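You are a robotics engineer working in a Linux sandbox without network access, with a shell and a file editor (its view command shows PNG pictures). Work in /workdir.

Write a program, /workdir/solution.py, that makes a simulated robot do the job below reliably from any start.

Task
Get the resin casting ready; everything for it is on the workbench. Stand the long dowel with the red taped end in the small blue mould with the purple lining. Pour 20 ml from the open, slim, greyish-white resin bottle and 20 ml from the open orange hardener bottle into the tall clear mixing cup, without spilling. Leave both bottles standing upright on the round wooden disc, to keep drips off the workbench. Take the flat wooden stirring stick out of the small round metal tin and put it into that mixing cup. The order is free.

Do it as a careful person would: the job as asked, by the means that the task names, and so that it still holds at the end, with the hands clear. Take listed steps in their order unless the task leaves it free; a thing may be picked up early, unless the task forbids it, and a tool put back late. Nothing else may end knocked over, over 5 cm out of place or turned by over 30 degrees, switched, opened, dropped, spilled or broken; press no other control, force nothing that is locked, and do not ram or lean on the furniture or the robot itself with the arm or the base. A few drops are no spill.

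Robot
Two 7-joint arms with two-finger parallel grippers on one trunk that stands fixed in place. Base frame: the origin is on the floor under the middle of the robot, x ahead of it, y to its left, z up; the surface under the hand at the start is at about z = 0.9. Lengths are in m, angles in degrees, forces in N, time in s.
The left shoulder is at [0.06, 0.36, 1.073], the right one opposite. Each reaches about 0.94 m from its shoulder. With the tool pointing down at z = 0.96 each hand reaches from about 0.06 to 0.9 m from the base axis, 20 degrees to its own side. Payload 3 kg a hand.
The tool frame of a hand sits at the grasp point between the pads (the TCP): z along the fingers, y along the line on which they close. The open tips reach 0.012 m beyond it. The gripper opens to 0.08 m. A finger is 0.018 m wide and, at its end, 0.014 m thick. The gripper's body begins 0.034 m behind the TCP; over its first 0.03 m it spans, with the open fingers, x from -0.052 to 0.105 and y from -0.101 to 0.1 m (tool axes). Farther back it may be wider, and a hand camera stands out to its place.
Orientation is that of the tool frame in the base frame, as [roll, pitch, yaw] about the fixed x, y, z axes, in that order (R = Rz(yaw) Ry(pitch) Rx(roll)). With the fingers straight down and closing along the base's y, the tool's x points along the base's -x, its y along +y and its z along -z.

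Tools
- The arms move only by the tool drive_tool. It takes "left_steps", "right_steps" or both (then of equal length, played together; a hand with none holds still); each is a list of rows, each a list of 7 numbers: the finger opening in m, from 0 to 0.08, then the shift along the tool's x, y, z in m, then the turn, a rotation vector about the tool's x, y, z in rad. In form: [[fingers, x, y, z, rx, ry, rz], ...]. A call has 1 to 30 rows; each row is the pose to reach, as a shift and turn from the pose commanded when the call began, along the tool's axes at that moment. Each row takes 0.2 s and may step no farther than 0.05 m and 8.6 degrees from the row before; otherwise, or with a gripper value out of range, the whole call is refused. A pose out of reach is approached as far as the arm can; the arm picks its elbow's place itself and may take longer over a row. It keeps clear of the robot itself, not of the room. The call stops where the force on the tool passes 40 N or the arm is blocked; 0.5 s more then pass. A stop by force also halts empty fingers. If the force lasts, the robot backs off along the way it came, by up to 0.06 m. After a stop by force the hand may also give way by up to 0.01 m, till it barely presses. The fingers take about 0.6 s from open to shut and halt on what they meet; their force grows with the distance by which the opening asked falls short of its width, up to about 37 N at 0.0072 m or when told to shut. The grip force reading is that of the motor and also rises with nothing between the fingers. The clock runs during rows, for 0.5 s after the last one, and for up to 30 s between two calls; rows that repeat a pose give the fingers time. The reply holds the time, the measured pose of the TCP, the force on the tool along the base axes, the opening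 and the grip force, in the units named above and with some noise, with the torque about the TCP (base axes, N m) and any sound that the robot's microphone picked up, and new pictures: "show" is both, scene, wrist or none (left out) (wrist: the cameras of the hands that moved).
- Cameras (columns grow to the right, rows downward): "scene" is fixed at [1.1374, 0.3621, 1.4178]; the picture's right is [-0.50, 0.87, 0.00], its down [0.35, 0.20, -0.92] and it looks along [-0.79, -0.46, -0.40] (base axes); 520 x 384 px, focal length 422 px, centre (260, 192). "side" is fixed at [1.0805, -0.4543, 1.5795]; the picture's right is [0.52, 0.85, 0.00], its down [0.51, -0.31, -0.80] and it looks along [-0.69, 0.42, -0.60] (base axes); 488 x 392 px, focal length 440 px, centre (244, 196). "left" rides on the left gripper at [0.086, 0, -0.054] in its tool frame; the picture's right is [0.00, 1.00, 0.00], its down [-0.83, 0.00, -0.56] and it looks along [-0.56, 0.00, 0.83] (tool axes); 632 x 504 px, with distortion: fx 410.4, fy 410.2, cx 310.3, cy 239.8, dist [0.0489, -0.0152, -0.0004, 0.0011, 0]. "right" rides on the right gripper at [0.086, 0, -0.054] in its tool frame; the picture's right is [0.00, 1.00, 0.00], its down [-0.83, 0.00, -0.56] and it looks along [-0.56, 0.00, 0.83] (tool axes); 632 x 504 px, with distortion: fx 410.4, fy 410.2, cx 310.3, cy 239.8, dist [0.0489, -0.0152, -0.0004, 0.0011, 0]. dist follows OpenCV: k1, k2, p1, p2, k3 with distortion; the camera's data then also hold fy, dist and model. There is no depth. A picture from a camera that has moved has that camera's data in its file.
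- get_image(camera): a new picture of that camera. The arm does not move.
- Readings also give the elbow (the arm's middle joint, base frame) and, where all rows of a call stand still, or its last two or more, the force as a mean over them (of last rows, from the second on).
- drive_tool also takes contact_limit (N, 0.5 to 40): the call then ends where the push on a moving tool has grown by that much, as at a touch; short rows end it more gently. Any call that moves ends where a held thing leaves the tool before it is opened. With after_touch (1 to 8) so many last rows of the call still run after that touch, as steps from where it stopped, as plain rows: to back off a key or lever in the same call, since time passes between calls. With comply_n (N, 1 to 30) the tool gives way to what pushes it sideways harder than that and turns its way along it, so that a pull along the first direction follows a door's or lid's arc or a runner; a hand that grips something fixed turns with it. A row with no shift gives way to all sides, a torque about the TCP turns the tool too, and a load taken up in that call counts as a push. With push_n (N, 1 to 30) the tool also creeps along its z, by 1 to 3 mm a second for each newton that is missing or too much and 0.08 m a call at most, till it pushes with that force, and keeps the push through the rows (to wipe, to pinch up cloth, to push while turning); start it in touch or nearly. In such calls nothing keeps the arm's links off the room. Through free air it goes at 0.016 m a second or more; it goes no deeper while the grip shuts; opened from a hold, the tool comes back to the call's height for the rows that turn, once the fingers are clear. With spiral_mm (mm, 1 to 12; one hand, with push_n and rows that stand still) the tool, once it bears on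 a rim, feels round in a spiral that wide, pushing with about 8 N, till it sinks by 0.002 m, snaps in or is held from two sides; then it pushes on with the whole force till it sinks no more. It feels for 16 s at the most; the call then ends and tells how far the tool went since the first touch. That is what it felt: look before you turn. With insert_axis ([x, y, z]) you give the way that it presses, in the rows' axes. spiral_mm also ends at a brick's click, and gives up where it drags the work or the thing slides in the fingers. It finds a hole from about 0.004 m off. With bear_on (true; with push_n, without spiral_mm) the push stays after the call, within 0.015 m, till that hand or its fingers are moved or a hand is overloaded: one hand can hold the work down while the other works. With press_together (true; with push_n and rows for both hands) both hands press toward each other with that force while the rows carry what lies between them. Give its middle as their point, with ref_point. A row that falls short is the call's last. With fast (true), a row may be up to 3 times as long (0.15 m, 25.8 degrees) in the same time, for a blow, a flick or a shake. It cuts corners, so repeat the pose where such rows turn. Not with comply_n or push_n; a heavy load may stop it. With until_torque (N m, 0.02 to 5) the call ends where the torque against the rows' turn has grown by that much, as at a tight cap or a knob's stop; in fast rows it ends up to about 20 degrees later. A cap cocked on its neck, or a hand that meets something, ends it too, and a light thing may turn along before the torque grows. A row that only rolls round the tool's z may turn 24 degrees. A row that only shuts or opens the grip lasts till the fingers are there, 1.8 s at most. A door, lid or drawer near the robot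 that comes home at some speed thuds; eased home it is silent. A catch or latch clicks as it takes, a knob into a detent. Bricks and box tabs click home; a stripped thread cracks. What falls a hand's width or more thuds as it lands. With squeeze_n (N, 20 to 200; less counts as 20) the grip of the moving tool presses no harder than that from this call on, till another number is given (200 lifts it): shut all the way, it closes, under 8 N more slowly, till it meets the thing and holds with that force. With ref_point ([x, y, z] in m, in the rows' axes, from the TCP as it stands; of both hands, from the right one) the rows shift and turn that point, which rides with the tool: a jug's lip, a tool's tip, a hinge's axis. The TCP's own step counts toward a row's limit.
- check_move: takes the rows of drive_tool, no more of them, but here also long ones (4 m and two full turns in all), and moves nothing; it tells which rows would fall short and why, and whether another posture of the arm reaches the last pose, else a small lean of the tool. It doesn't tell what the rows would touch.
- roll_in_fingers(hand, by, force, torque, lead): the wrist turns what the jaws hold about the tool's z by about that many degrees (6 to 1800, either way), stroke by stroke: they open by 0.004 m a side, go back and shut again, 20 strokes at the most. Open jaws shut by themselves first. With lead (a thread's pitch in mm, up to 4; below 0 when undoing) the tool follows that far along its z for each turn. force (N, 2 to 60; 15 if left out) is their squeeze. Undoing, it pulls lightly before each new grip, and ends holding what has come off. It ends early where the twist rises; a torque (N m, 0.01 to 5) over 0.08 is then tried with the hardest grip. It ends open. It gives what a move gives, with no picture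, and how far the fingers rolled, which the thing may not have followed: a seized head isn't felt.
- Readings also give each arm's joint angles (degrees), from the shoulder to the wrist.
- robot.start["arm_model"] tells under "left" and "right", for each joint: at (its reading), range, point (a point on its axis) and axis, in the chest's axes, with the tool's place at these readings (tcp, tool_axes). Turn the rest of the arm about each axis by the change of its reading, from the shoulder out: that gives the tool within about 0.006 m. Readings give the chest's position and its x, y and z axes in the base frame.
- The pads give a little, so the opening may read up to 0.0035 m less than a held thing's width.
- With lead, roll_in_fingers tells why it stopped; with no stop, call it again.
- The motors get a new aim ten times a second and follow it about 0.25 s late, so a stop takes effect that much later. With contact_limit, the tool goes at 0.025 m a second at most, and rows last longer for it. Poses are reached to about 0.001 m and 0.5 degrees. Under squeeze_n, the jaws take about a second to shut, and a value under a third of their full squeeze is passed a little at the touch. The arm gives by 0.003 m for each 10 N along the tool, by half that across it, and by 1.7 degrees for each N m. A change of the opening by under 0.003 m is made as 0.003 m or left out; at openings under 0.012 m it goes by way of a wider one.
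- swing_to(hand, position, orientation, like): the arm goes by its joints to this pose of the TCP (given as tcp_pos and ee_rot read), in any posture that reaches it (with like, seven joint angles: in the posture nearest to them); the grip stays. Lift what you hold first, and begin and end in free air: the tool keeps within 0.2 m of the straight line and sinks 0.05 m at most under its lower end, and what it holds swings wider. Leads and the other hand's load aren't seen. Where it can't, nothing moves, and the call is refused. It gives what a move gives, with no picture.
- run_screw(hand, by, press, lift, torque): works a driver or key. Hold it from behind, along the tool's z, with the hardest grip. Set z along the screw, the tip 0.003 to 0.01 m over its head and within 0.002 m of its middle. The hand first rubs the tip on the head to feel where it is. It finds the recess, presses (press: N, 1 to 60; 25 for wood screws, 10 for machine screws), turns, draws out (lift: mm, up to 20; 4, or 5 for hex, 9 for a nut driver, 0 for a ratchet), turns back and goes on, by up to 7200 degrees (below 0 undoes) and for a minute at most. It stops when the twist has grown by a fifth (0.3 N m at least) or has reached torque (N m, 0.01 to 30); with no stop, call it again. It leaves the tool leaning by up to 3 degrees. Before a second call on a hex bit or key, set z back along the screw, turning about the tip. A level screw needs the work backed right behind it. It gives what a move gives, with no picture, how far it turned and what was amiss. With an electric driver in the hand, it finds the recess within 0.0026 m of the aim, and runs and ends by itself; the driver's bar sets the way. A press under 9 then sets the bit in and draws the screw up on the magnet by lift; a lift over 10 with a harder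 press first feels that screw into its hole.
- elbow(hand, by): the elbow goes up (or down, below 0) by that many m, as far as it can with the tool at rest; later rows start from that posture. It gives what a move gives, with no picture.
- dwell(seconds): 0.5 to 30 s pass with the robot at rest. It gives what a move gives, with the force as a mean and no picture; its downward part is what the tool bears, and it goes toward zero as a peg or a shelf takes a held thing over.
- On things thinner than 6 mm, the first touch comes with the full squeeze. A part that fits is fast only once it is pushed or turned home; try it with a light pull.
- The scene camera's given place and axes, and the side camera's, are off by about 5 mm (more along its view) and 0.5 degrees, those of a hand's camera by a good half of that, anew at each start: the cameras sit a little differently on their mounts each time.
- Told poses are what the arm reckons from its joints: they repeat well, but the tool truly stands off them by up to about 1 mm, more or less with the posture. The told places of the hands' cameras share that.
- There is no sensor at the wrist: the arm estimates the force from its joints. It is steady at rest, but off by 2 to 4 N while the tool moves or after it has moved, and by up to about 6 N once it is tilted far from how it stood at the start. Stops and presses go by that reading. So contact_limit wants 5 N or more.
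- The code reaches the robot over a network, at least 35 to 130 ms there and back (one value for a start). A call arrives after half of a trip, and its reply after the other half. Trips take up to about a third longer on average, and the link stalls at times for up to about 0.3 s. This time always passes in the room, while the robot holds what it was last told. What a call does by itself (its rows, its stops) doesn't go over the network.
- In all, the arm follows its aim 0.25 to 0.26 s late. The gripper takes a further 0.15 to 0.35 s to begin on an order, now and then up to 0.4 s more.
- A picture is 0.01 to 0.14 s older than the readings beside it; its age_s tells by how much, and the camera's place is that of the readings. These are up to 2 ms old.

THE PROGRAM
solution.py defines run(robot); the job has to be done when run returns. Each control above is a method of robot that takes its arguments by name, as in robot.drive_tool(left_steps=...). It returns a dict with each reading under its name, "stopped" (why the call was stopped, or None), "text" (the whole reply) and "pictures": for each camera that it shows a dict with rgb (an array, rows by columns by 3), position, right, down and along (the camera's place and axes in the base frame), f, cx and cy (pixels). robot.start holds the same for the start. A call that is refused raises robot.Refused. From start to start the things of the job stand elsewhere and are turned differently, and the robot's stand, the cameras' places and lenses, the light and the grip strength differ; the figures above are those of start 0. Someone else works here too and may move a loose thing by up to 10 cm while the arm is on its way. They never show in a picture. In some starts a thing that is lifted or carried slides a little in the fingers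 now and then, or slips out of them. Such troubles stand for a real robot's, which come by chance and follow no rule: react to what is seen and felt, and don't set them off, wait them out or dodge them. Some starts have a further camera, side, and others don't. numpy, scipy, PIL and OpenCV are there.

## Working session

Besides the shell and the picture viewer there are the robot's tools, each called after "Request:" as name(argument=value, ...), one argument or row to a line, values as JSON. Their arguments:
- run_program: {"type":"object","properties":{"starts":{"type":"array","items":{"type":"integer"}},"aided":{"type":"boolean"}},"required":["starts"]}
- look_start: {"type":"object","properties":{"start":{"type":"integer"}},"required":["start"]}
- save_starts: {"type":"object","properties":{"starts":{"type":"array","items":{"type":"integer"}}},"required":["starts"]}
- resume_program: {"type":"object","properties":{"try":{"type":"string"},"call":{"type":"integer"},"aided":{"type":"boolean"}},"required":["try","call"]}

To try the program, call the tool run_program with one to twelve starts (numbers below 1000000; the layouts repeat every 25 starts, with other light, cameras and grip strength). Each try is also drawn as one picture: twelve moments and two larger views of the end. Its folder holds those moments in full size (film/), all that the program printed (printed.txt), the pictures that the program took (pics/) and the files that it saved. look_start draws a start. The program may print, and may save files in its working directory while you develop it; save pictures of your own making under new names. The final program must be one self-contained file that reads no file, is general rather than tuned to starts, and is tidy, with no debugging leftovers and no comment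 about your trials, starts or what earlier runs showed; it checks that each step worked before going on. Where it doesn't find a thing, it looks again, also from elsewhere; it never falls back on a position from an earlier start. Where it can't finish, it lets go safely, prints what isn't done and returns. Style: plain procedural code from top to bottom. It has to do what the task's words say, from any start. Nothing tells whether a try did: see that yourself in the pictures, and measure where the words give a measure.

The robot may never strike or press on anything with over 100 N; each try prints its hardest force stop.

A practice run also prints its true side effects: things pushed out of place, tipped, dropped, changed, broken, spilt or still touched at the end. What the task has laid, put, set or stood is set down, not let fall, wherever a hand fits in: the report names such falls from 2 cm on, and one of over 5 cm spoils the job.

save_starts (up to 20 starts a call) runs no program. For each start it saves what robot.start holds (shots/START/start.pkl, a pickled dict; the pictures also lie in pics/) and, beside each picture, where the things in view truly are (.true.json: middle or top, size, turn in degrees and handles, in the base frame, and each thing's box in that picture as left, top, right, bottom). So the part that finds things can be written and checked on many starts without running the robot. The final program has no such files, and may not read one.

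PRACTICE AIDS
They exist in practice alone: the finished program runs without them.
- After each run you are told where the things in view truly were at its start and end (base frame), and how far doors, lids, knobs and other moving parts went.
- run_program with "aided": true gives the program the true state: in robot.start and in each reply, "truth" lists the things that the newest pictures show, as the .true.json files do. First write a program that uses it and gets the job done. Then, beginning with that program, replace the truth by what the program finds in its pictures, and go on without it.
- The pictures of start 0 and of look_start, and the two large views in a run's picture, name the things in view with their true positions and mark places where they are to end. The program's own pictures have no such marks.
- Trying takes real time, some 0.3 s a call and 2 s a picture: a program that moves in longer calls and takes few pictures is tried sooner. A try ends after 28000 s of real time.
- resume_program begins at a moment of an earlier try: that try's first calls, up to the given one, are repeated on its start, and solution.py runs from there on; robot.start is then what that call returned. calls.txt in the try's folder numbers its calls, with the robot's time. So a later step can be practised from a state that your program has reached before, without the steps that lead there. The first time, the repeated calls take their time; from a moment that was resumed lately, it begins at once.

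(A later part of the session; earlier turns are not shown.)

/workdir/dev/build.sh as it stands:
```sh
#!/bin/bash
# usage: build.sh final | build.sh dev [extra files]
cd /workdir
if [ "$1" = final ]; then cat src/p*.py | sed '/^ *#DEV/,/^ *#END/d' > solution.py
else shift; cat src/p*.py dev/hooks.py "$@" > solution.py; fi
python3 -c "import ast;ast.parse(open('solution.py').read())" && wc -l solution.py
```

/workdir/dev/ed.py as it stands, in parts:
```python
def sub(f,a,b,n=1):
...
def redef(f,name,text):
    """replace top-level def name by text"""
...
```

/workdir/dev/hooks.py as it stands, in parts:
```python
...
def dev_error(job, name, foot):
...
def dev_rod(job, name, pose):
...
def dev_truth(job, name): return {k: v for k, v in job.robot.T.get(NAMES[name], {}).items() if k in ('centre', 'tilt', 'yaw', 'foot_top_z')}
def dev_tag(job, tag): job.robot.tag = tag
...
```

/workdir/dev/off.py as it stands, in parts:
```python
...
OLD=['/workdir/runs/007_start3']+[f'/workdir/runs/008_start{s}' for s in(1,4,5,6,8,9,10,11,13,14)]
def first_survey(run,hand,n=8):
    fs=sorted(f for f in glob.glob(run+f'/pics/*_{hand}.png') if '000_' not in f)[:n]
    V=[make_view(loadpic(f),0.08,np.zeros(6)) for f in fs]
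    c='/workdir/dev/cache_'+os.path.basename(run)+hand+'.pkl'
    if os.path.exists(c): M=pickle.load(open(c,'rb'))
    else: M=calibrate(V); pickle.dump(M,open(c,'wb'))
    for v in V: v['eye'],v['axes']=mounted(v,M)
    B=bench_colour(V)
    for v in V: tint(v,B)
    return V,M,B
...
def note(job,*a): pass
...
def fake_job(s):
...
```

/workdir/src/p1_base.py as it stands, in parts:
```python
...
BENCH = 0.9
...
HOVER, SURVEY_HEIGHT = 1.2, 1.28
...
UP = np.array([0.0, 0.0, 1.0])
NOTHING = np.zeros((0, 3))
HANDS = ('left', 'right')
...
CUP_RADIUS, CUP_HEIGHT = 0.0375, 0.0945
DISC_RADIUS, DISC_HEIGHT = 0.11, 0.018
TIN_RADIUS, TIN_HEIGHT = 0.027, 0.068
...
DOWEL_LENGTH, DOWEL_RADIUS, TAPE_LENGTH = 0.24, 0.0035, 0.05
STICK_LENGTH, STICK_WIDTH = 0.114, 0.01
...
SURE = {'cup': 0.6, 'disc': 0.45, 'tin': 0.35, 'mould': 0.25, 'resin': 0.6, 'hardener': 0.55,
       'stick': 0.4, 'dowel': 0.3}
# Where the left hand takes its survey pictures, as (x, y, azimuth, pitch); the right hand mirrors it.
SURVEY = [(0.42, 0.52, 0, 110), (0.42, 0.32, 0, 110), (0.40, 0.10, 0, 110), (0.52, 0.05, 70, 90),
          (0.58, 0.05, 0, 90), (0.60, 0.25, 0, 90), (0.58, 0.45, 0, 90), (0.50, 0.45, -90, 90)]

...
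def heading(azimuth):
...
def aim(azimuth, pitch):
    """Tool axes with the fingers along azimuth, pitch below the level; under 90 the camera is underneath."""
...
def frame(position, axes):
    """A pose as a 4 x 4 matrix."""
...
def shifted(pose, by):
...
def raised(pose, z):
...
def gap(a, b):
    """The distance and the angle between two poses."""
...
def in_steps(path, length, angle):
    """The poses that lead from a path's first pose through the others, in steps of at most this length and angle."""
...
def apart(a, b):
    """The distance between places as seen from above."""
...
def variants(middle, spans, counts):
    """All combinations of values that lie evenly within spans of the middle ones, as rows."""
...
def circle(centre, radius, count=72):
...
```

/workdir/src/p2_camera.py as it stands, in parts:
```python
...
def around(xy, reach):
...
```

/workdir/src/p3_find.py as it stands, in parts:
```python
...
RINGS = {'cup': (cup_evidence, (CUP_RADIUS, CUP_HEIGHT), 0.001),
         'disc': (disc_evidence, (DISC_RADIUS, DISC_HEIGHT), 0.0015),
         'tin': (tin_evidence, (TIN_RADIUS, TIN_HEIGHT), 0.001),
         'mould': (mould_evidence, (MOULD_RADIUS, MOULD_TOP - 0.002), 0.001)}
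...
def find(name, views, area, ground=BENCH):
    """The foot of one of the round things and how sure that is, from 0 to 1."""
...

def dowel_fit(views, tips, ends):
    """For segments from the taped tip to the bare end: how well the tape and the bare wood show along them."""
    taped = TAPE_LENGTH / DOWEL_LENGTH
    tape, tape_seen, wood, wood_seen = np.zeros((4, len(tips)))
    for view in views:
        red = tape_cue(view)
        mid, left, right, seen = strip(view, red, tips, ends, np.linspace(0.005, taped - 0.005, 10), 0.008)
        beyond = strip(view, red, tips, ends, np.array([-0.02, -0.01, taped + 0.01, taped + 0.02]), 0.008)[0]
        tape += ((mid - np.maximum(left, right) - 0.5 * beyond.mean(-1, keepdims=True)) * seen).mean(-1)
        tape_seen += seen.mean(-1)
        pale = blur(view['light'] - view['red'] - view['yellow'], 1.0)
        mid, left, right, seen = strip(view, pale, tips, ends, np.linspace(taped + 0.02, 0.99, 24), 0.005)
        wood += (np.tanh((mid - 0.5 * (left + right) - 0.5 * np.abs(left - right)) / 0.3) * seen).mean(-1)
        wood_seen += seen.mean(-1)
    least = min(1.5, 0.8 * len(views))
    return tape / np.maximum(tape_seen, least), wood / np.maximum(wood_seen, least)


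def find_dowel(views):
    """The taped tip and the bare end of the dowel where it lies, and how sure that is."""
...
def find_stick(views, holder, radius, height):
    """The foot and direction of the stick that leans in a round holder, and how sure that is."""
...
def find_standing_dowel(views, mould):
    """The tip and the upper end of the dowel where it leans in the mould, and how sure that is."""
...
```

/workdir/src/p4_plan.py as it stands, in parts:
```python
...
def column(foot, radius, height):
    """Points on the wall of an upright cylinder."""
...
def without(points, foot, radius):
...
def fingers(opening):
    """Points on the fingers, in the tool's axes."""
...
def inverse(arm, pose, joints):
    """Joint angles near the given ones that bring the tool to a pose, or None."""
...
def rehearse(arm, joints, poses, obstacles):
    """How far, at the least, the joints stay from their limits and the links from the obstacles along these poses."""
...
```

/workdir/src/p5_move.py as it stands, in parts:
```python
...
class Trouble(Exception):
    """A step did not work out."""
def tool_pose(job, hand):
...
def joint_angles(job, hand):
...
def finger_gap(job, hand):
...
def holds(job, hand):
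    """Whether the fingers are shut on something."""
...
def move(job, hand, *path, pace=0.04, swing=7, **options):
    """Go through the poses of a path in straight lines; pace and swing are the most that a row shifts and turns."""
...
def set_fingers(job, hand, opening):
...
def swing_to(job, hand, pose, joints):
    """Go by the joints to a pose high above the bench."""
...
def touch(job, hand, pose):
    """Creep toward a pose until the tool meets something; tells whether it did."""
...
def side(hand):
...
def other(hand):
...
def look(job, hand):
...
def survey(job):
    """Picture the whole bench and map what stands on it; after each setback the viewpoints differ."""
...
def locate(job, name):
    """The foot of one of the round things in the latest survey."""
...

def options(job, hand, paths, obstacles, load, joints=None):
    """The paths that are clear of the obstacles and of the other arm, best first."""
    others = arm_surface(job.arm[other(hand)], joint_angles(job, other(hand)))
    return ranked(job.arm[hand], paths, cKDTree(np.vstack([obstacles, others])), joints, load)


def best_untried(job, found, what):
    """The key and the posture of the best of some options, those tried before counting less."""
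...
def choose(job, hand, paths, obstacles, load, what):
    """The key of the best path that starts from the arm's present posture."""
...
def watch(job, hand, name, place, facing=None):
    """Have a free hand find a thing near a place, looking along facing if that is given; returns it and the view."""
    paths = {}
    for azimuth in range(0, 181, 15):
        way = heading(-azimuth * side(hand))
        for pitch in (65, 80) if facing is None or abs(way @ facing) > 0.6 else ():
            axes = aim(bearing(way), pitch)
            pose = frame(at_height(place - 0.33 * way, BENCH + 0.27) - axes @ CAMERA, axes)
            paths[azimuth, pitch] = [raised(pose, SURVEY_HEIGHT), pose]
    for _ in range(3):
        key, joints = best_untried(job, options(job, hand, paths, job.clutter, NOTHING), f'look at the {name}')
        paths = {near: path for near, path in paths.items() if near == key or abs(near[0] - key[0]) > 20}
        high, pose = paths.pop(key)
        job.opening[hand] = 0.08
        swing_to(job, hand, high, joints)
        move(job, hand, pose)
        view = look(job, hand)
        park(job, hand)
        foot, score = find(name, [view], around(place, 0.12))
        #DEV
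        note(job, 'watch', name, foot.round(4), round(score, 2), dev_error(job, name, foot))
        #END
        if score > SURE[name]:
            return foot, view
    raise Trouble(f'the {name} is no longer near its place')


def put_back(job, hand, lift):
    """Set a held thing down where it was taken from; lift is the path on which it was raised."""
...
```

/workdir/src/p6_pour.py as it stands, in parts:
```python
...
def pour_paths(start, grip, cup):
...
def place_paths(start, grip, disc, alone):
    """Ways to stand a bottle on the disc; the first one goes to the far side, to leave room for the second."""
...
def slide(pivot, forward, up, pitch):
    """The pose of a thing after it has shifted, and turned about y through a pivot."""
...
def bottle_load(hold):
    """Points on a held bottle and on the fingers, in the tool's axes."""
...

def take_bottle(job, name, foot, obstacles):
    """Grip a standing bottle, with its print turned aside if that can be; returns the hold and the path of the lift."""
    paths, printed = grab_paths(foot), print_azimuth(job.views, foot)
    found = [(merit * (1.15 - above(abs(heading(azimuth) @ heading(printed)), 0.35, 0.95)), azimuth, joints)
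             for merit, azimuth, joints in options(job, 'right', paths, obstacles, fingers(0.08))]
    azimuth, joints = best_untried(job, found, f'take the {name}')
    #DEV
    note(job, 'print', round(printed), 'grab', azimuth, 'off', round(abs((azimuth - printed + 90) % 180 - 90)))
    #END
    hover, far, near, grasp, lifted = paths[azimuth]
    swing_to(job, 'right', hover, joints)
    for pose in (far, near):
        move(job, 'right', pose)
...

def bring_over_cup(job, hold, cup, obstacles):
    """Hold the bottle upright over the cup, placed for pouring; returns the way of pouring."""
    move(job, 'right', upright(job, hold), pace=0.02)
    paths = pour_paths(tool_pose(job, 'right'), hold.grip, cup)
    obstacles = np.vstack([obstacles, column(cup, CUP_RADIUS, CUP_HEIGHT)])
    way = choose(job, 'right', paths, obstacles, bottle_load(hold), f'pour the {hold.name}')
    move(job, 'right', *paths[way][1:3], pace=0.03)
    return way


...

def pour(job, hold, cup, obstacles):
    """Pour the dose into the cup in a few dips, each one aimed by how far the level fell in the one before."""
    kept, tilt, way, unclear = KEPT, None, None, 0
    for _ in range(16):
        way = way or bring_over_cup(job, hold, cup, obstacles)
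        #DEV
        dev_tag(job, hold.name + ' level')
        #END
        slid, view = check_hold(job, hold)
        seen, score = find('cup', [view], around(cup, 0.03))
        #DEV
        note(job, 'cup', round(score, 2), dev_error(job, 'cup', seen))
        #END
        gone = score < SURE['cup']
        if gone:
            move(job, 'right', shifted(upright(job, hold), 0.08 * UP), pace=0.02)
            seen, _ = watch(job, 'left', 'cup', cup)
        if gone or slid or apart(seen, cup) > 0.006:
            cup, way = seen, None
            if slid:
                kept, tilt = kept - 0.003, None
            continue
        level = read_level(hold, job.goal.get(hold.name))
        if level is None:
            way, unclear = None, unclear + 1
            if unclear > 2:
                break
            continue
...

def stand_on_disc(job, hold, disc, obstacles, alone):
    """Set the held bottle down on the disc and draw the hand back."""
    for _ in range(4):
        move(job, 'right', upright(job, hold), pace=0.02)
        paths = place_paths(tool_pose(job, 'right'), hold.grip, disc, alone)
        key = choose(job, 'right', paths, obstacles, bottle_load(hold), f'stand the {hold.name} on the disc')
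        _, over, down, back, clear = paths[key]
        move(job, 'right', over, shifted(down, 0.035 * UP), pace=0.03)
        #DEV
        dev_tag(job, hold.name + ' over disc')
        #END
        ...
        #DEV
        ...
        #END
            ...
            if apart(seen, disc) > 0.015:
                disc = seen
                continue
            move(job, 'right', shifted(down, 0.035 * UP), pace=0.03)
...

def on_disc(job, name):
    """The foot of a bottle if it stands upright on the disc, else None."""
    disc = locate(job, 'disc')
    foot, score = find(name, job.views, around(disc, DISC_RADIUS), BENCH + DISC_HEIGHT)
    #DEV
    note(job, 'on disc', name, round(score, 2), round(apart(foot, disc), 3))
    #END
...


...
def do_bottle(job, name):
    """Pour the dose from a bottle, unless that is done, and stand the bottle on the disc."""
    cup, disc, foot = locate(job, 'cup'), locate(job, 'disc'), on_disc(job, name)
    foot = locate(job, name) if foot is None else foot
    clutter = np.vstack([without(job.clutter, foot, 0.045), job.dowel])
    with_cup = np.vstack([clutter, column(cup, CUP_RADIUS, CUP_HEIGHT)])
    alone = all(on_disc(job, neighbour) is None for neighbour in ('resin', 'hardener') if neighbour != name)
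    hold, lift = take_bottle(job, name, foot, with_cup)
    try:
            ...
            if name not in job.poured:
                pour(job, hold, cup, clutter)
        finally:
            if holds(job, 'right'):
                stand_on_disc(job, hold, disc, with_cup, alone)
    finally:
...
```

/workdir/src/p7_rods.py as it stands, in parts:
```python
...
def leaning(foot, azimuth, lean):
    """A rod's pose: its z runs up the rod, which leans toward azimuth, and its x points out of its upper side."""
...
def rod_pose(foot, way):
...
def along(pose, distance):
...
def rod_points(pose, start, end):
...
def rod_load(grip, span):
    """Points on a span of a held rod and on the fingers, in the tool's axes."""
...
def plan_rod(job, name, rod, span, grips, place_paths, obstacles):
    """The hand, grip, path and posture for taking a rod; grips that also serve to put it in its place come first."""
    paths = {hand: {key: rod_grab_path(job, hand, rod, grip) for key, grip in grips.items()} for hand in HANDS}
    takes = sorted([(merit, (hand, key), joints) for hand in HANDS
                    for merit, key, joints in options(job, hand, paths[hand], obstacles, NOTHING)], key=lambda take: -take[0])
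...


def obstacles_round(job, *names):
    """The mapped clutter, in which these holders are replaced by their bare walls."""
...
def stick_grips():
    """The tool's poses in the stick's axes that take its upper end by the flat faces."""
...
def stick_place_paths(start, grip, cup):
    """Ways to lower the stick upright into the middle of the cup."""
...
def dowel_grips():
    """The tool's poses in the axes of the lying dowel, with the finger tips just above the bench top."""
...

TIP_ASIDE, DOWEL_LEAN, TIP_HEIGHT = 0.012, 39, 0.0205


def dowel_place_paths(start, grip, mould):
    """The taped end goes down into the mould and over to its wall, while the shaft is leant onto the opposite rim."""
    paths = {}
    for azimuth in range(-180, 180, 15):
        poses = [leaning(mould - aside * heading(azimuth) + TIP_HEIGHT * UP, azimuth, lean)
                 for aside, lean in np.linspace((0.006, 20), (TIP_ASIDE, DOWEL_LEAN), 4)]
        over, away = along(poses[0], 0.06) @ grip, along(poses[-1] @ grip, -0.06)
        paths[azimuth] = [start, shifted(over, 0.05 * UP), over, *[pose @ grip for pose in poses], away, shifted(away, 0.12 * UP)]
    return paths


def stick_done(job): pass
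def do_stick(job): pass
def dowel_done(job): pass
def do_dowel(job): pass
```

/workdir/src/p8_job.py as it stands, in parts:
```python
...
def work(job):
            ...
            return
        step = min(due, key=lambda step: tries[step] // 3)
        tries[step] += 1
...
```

View /tmp/t.png

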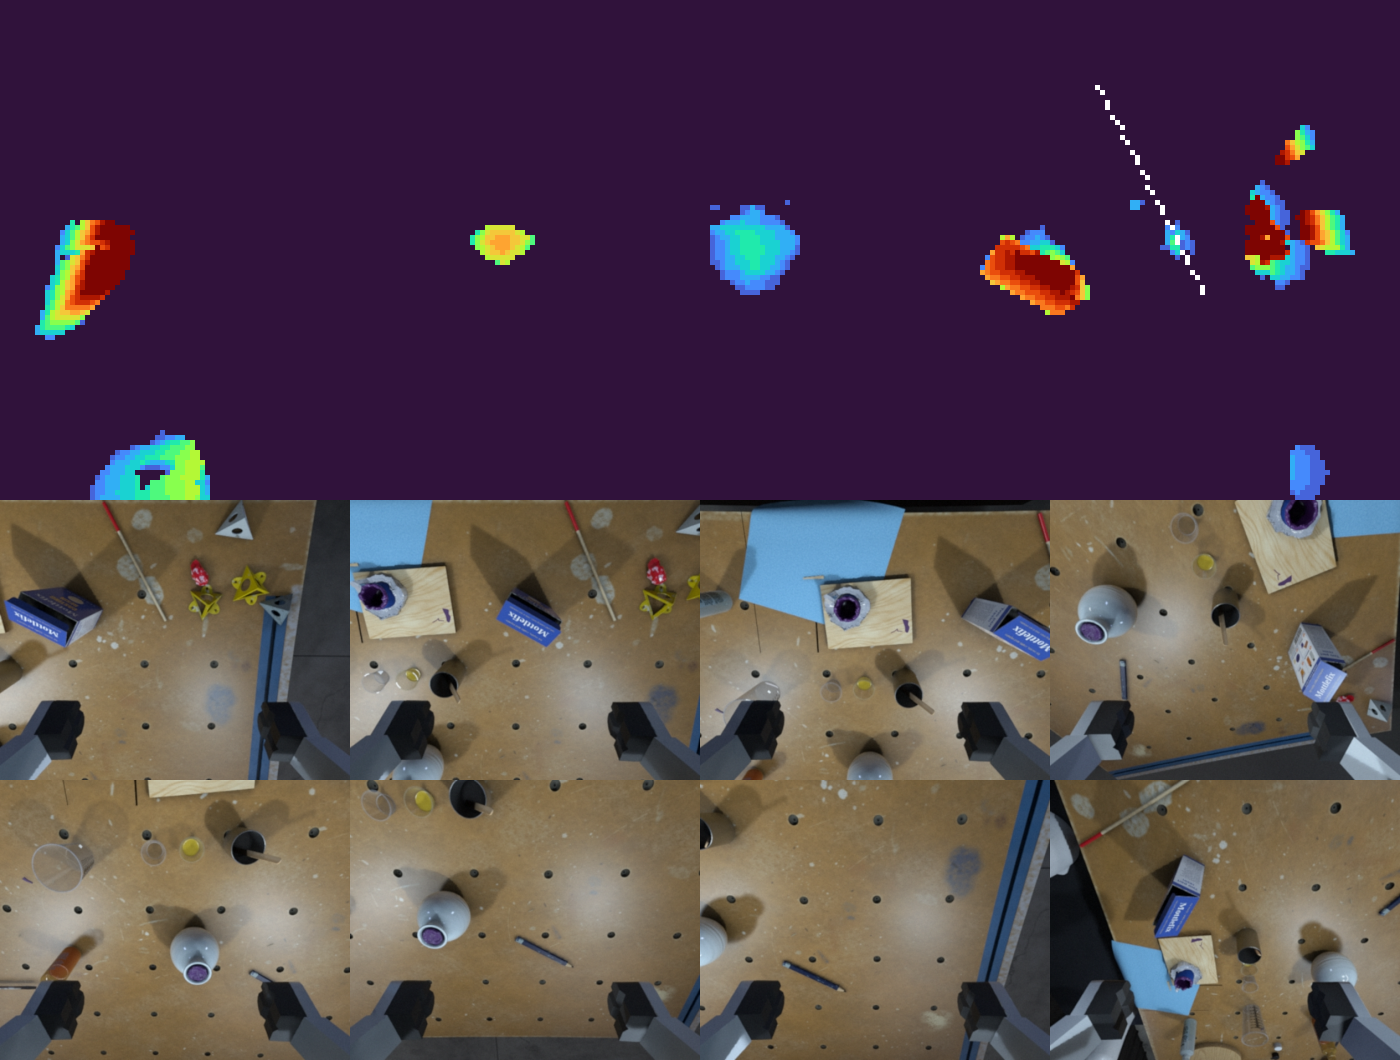

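```bash
cd /workdir; python3 - <<'E'
exec(open('dev/ed.py').read())
sub('p1','''SURVEY = [(0.42, 0.52, 0, 110), (0.42, 0.32, 0, 110), (0.40, 0.10, 0, 110), (0.52, 0.05, 70, 90),
          (0.58, 0.05, 0, 90), (0.60, 0.25, 0, 90), (0.58, 0.45, 0, 90), (0.50, 0.45, -90, 90)]''',
'''SURVEY = [(0.50, 0.45, 80, 90), (0.42, 0.52, 0, 110), (0.42, 0.32, 0, 110), (0.40, 0.10, 0, 110), (0.52, 0.05, 70, 90),
          (0.58, 0.05, 0, 90), (0.60, 0.25, 0, 90), (0.58, 0.45, 0, 90), (0.50, 0.45, -90, 90), (0.38, 0.63, -50, 90)]''')
sub('p3','''    least = min(1.5, 0.8 * len(views))
    return tape / np.maximum(tape_seen, least), wood / np.maximum(wood_seen, least)''','''    return tape / np.maximum(tape_seen, least), wood / np.maximum(wood_seen, least)''')
sub('p3','def dowel_fit(views, tips, ends):','def dowel_fit(views, tips, ends, least=1.5):')
s=open('src/p7_rods.py').read()
s=s[:s.index('TIP_ASIDE, DOWEL_LEAN')]+'''def dowel_place_paths(start, grip, mould):
    """The taped end goes down into the mould and over to its wall, while the shaft is leant onto the opposite rim."""
    paths = {}
    for azimuth in range(-180, 180, 15):
        poses = [leaning(mould - aside * heading(azimuth) + 0.0205 * UP, azimuth, lean)
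                 for aside, lean in np.linspace((0.006, 20), (0.012, 38), 4)]
        over, away = along(poses[0], 0.06) @ grip, along(poses[-1] @ grip, -0.06)
        paths[azimuth] = [start, shifted(over, 0.05 * UP), over, *[pose @ grip for pose in poses], away, shifted(away, 0.12 * UP)]
    return paths


def dowel_lay_paths(start, grip, obstacles):
    """Ways to lay the held dowel down where it has the most room round it."""
    tree = cKDTree(obstacles[:, :2])
    lying = {(x, y, azimuth): leaning([x, y, BENCH + DOWEL_RADIUS] - 0.5 * DOWEL_LENGTH * heading(azimuth), azimuth, 90)
             for x, y, azimuth in variants((0.58, 0.2, 165), (0.15, 0.3, 165), (7, 13, 12))}
    roomy = sorted(lying, key=lambda key: -tree.query(rod_points(lying[key], 0, DOWEL_LENGTH)[:, :2])[0].min())[:100]
    return {key: [start, raised(lying[key] @ grip, start[2, 3]), lying[key] @ grip] for key in roomy}


def dowel_in_hand(view, tool, grip):
    """The tool's pose in the held dowel's axes as the other hand's view shows it, and how sure that is."""
    best, told = np.zeros(3), np.linalg.inv(grip)
    for spans, counts in (((0.06, 0.009, 30), (21, 7, 61)), ((0.004, 0.002, 1.5), (9, 5, 13))):
        tries = variants(best, spans, counts)
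        poses = np.array([tool @ slide(np.zeros(3), *x) @ told for x in tries])
        score = np.mean(dowel_fit([view], poses[:, :3, 3], poses[:, :3, 3] + DOWEL_LENGTH * poses[:, :3, 2], 0.7), 0)
        k = np.argmax(score - 0.03 * np.linalg.norm(tries / (0.02, 0.005, 20), axis=1))
        best = tries[k]
    return np.linalg.inv(poses[k]) @ tool, float(score[k])


def dowel_aside(view, dowel):
    """How far to the side of its supposed place a close view shows the lying dowel, and how sure that is."""
    asides = np.linspace(-0.012, 0.012, 25)
    tips = dowel[:3, 3] + asides[:, None] * dowel[:3, 1]
    score = dowel_fit([view], tips, tips + DOWEL_LENGTH * dowel[:3, 2], 0.15)[1]
    return asides[np.argmax(score)], float(score.max())


def approach_rod(job, hand, path, joints):
    """Bring the open fingers near a rod; returns the view from there."""
    job.opening[hand] = 0.02
    swing_to(job, hand, path[0], joints)
    move(job, hand, *path[1:3])
    return look(job, hand)


def lift_rod(job, hand, name, path):
    grasp, lifted, hover = path[3:]
    move(job, hand, grasp, pace=0.012)
    set_fingers(job, hand, 0)
    #DEV
    note(job, 'gap', finger_gap(job, hand))
    #END
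    if not holds(job, hand) or finger_gap(job, hand) > 0.009:
        raise Trouble(f'the fingers did not close on the {name}')
    move(job, hand, lifted, pace=0.012)
    move(job, hand, hover, pace=0.025)


def release_rod(job, hand, name, away, clear):
    if not holds(job, hand):
        raise Trouble(f'the {name} is not in the hand')
    set_fingers(job, hand, 0.02)
    job.released.add(name)
    move(job, hand, away, pace=0.012)
    move(job, hand, clear)


def stick_done(job):
    #DEV
    note(job, 'stick in cup', round(find_stick(job.views, locate(job, 'cup'), CUP_RADIUS, CUP_HEIGHT)[2], 2), dev_truth(job, 'stick'))
    #END
    return 'stick' in job.released


def stand_in_cup(job, hand, grip):
    """Carry the held stick over the cup, lower it to the bottom and let it go."""
    for _ in range(3):
        cup = locate(job, 'cup')
        paths = stick_place_paths(tool_pose(job, hand), grip, cup)
        _, over, down, away, clear = paths[choose(job, hand, paths, obstacles_round(job, 'cup'),
                                                  rod_load(grip, (0, STICK_LENGTH)), 'put the stick into the cup')]
        move(job, hand, over, pace=0.025)
        #DEV
        dev_tag(job, 'stick over')
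        #END
        seen, score = find('cup', [look(job, hand)], around(cup, 0.03))
        #DEV
        note(job, 'cup', round(score, 2), dev_error(job, 'cup', seen), 'stick', dev_rod(job, 'stick', over @ np.linalg.inv(grip)))
        #END
        if score < SURE['cup']:
            seen, _ = watch(job, other(hand), 'cup', cup)
        if apart(seen, cup) < 0.008:
            move(job, hand, shifted(down, 0.025 * UP), pace=0.012)
            touch(job, hand, down)
            return release_rod(job, hand, 'stick', away, clear)
        relocate(job, 'cup', seen)
    raise Trouble('the stick could not be lined up with the cup')


def do_stick(job):
    """Take the stick out of the tin and stand it in the cup."""
    tin, cup = locate(job, 'tin'), locate(job, 'cup')
    foot, way, score = find_stick(job.views, tin, TIN_RADIUS, TIN_HEIGHT)
    #DEV
    note(job, 'stick', round(score, 2), dev_rod(job, 'stick', rod_pose(foot, way)))
    #END
    if score < SURE['stick']:
        raise Trouble('the stick is not in the tin')
    hand, grip, path, joints = plan_rod(job, 'stick', rod_pose(foot, way), (0, STICK_LENGTH), stick_grips(),
                                        lambda start, grip: stick_place_paths(start, grip, cup), obstacles_round(job, 'cup'))
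    #DEV
    dev_tag(job, 'stick near')
    #END
    seen, score = find('tin', [approach_rod(job, hand, path, joints)], around(tin, 0.03))
    #DEV
    note(job, 'near tin', round(score, 2), ((seen - tin) * 1000).round(1), dev_error(job, 'tin', seen))
    #END
    if score < 0.15 or apart(seen, tin) > 0.006:
        raise Trouble('the tin is no longer where it was')
    try:
        lift_rod(job, hand, 'stick', path)
        stand_in_cup(job, hand, grip)
    finally:
        if holds(job, hand):
            put_back(job, hand, path[3:])


def dowel_done(job):
    job.dowel = NOTHING
    #DEV
    tip, end, score = find_standing_dowel(job.views, locate(job, 'mould'))
    note(job, 'dowel in mould', round(score, 2), dev_rod(job, 'dowel', rod_pose(tip, end - tip)))
    #END
    if 'dowel' in job.released:
        tip, end, score = find_standing_dowel(job.views, locate(job, 'mould'))
        if score > SURE['dowel']:
            job.dowel = np.linspace(tip, end, 30)
    return len(job.dowel) > 0


def stand_in_mould(job, hand, grip):
    """Carry the held dowel over the mould and, once the other hand has seen them lined up, lean it in.

    Returns False, with the dowel still in the hand, where its grip doesn't allow that."""
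    for _ in range(4):
        mould = locate(job, 'mould')
        paths = dowel_place_paths(tool_pose(job, hand), grip, mould)
        found = options(job, hand, paths, obstacles_round(job, 'cup', 'mould'),
                        rod_load(grip, (0.06, DOWEL_LENGTH)), joint_angles(job, hand))
        if not found:
            break
        _, top, over, *inward, away, clear = paths[best_untried(job, found, 'put the dowel into the mould')[0]]
        move(job, hand, top, over, pace=0.025)
        #DEV
        dev_tag(job, 'dowel over'); job.robot.grip = grip
        #END
        seen, view = watch(job, other(hand), 'mould', mould, over[:3, 1])
        held, score = dowel_in_hand(view, tool_pose(job, hand), grip)
        slid = gap(np.linalg.inv(held), np.linalg.inv(grip))[0]
        #DEV
        note(job, 'in hand', round(score, 2), 'slid', round(slid, 4), 'error', dev_rod(job, 'dowel', over @ np.linalg.inv(grip)), dev_rod(job, 'dowel', over @ np.linalg.inv(held)))
        #END
        if score > SURE['dowel'] and slid < 0.004 and apart(seen, mould) < 0.005:
            move(job, hand, inward[0], pace=0.01)
            move(job, hand, *inward[1:], pace=0.005, swing=1.5)
            release_rod(job, hand, 'dowel', away, clear)
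            return True
        move(job, hand, top, pace=0.025)
        if apart(seen, mould) >= 0.005:
            relocate(job, 'mould', seen)
        if score > SURE['dowel']:
            grip[:] = held
    return False


def do_dowel(job):
    """Stand the dowel in the mould or, if it can't be gripped for that where it lies, lay it in a free place."""
    mould = locate(job, 'mould')
    tip, end, score = find_dowel(job.views)
    if score < SURE['dowel']:
        raise Trouble('the dowel is not to be found')
    dowel, obstacles = rod_pose(tip, end - tip), obstacles_round(job, 'cup', 'mould')
    #DEV
    note(job, 'dowel', round(score, 2), dev_rod(job, 'dowel', dowel))
    #END
    hand, grip, path, joints = plan_rod(job, 'dowel', dowel, (0.06, DOWEL_LENGTH), dowel_grips(),
                                        lambda start, grip: dowel_place_paths(start, grip, mould), obstacles)
    #DEV
    dev_tag(job, 'dowel near')
    #END
    aside, score = dowel_aside(approach_rod(job, hand, path, joints), dowel)
    #DEV
    note(job, 'near dowel', round(score, 2), aside)
    #END
    if score < 0.2 or abs(aside) > 0.005:
        raise Trouble('the dowel is no longer where it was')
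    try:
        lift_rod(job, hand, 'dowel', path)
        if not stand_in_mould(job, hand, grip):
            move(job, hand, path[-1], pace=0.025)
            paths = dowel_lay_paths(path[-1], grip, np.vstack([obstacles, circle(mould, 0.12), circle(locate(job, 'disc'), DISC_RADIUS)]))
            put_back(job, hand, paths[choose(job, hand, paths, obstacles, rod_load(grip, (0, DOWEL_LENGTH)), 'lay the dowel down')][::-1])
            set_fingers(job, hand, 0.02)
    finally:
        if holds(job, hand):
            put_back(job, hand, path[3:])
'''
open('src/p7_rods.py','w').write(s)
redef('p7','obstacles_round','')
sub('p5','def options(job','''def relocate(job, name, foot):
    """Note that one of the round things has been moved since the survey."""
    job.clutter = without(job.clutter, job.found[name], RINGS[name][1][0] + 0.02)
    job.found[name] = job.seen[name] = foot


def obstacles_round(job, *names):
    """What stands on the bench, with the tin and these further holders as their bare walls."""
    points = np.vstack([job.clutter, job.dowel])
    for name in ('tin', *names):
        radius, height = RINGS[name][1]
        points = np.vstack([without(points, locate(job, name), radius + 0.02), column(locate(job, name), radius, height)])
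    return points


def options(job''')
sub('p7','''    takes = sorted([(merit, (hand, key), joints) for hand in HANDS''','''    takes = sorted([(merit / (1 + 5 * abs(grips[key][2, 3] - 0.6 * span[1])), (hand, key), joints) for hand in HANDS''')
sub('p6','''    clutter = np.vstack([without(job.clutter, foot, 0.045), job.dowel])
    with_cup = np.vstack([clutter, column(cup, CUP_RADIUS, CUP_HEIGHT)])
''','''    job.clutter = without(job.clutter, foot, 0.045)
''')
sub('p6','hold, lift = take_bottle(job, name, foot, with_cup)','hold, lift = take_bottle(job, name, foot)')
sub('p6','pour(job, hold, cup, clutter)','pour(job, hold)')
sub('p6','stand_on_disc(job, hold, disc, with_cup, alone)','stand_on_disc(job, hold, alone)')
sub('p6',"    cup, disc, foot = locate(job, 'cup'), locate(job, 'disc'), on_disc(job, name)\n","    foot = on_disc(job, name)\n")
sub('p6','def take_bottle(job, name, foot, obstacles):','def take_bottle(job, name, foot):')
sub('p6',"options(job, 'right', paths, obstacles, fingers(0.08))]","options(job, 'right', paths, obstacles_round(job, 'cup'), fingers(0.08))]")
sub('p6','def bring_over_cup(job, hold, cup, obstacles):','def bring_over_cup(job, hold):')
sub('p6','''    paths = pour_paths(tool_pose(job, 'right'), hold.grip, cup)
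    obstacles = np.vstack([obstacles, column(cup, CUP_RADIUS, CUP_HEIGHT)])
    way = choose(job, 'right', paths, obstacles, bottle_load(hold), f'pour the {hold.name}')''','''    paths = pour_paths(tool_pose(job, 'right'), hold.grip, locate(job, 'cup'))
    way = choose(job, 'right', paths, obstacles_round(job, 'cup'), bottle_load(hold), f'pour the {hold.name}')''')
sub('p6','def pour(job, hold, cup, obstacles):','def pour(job, hold):')
sub('p6','        way = way or bring_over_cup(job, hold, cup, obstacles)\n',"        way, cup = way or bring_over_cup(job, hold), locate(job, 'cup')\n")
sub('p6','            cup, way = seen, None\n',"            relocate(job, 'cup', seen)\n            way = None\n")
sub('p6','def stand_on_disc(job, hold, disc, obstacles, alone):','def stand_on_disc(job, hold, alone):')
sub('p6','''        paths = place_paths(tool_pose(job, 'right'), hold.grip, disc, alone)
        key = choose(job, 'right', paths, obstacles, bottle_load(hold)''','''        disc = locate(job, 'disc')
        paths = place_paths(tool_pose(job, 'right'), hold.grip, disc, alone)
        key = choose(job, 'right', paths, obstacles_round(job, 'cup'), bottle_load(hold)''')
sub('p6','                disc = seen\n',"                relocate(job, 'disc', seen)\n")
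sub('p5',"options(job, hand, paths, job.clutter, NOTHING), f'look at","options(job, hand, paths, obstacles_round(job, 'cup'), NOTHING), f'look at")
sub('p8','''        step = min(due''','''        #DEV
        if job.now['clock'] > 1000 or job.setbacks > 5: return
        #END
        step = min(due''')
E
cat > /tmp/a.py <<'E'
exec(open('dev/off.py').read())
job=fake_job(1); tree=cKDTree(np.array([[5,5,5.]]))
for h in HANDS:
  for sh in ([0,0,0],[.025,0,0],[-.025,0,0],[0,.025,0],[0,-.025,0]):
    path=[frame([0.38,0.55*side(h),1.33],aim(0,90))]+[frame(np.add(sh,[x,y*side(h),SURVEY_HEIGHT]),aim(a*side(h),p)) for x,y,a,p in SURVEY]
    q=joint_angles(job,h); out=[]
    for a,b in zip(path,path[1:]):
        P=in_steps([a,b],.045,8); out.append(round(rehearse(job.arm[h],q,P,tree)[0]))
        for p in P: q=inverse(job.arm[h],p,q)
    print(h,out)
E
python3 /tmp/a.py; sed -i 's/def first_survey(run,hand,n=8):/def first_survey(run,hand,n=None):\n    n=n or (8 if int(os.path.basename(run)[:3])<12 else 10)/' dev/off.py; dev/build.sh dev
```

```text
left [53, 61, 65, 65, 15, 22, 48, 60, 64, 61]
left [52, 60, 66, 64, 14, 22, 41, 54, 59, 64]
left [55, 63, 64, 65, 16, 23, 54, 65, 63, 58]
left [56, 64, 65, 65, 18, 26, 51, 61, 63, 63]
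left [51, 59, 65, 65, 11, 19, 44, 59, 65, 59]
right [53, 61, 65, 65, 15, 22, 48, 60, 64, 61]
right [52, 60, 66, 64, 14, 22, 41, 54, 59, 64]
right [55, 63, 64, 65, 16, 23, 54, 65, 63, 58]
right [51, 59, 65, 65, 11, 19, 44, 59, 65, 59]
right [56, 64, 65, 65, 18, 26, 51, 61, 63, 63]
1693 solution.py
```

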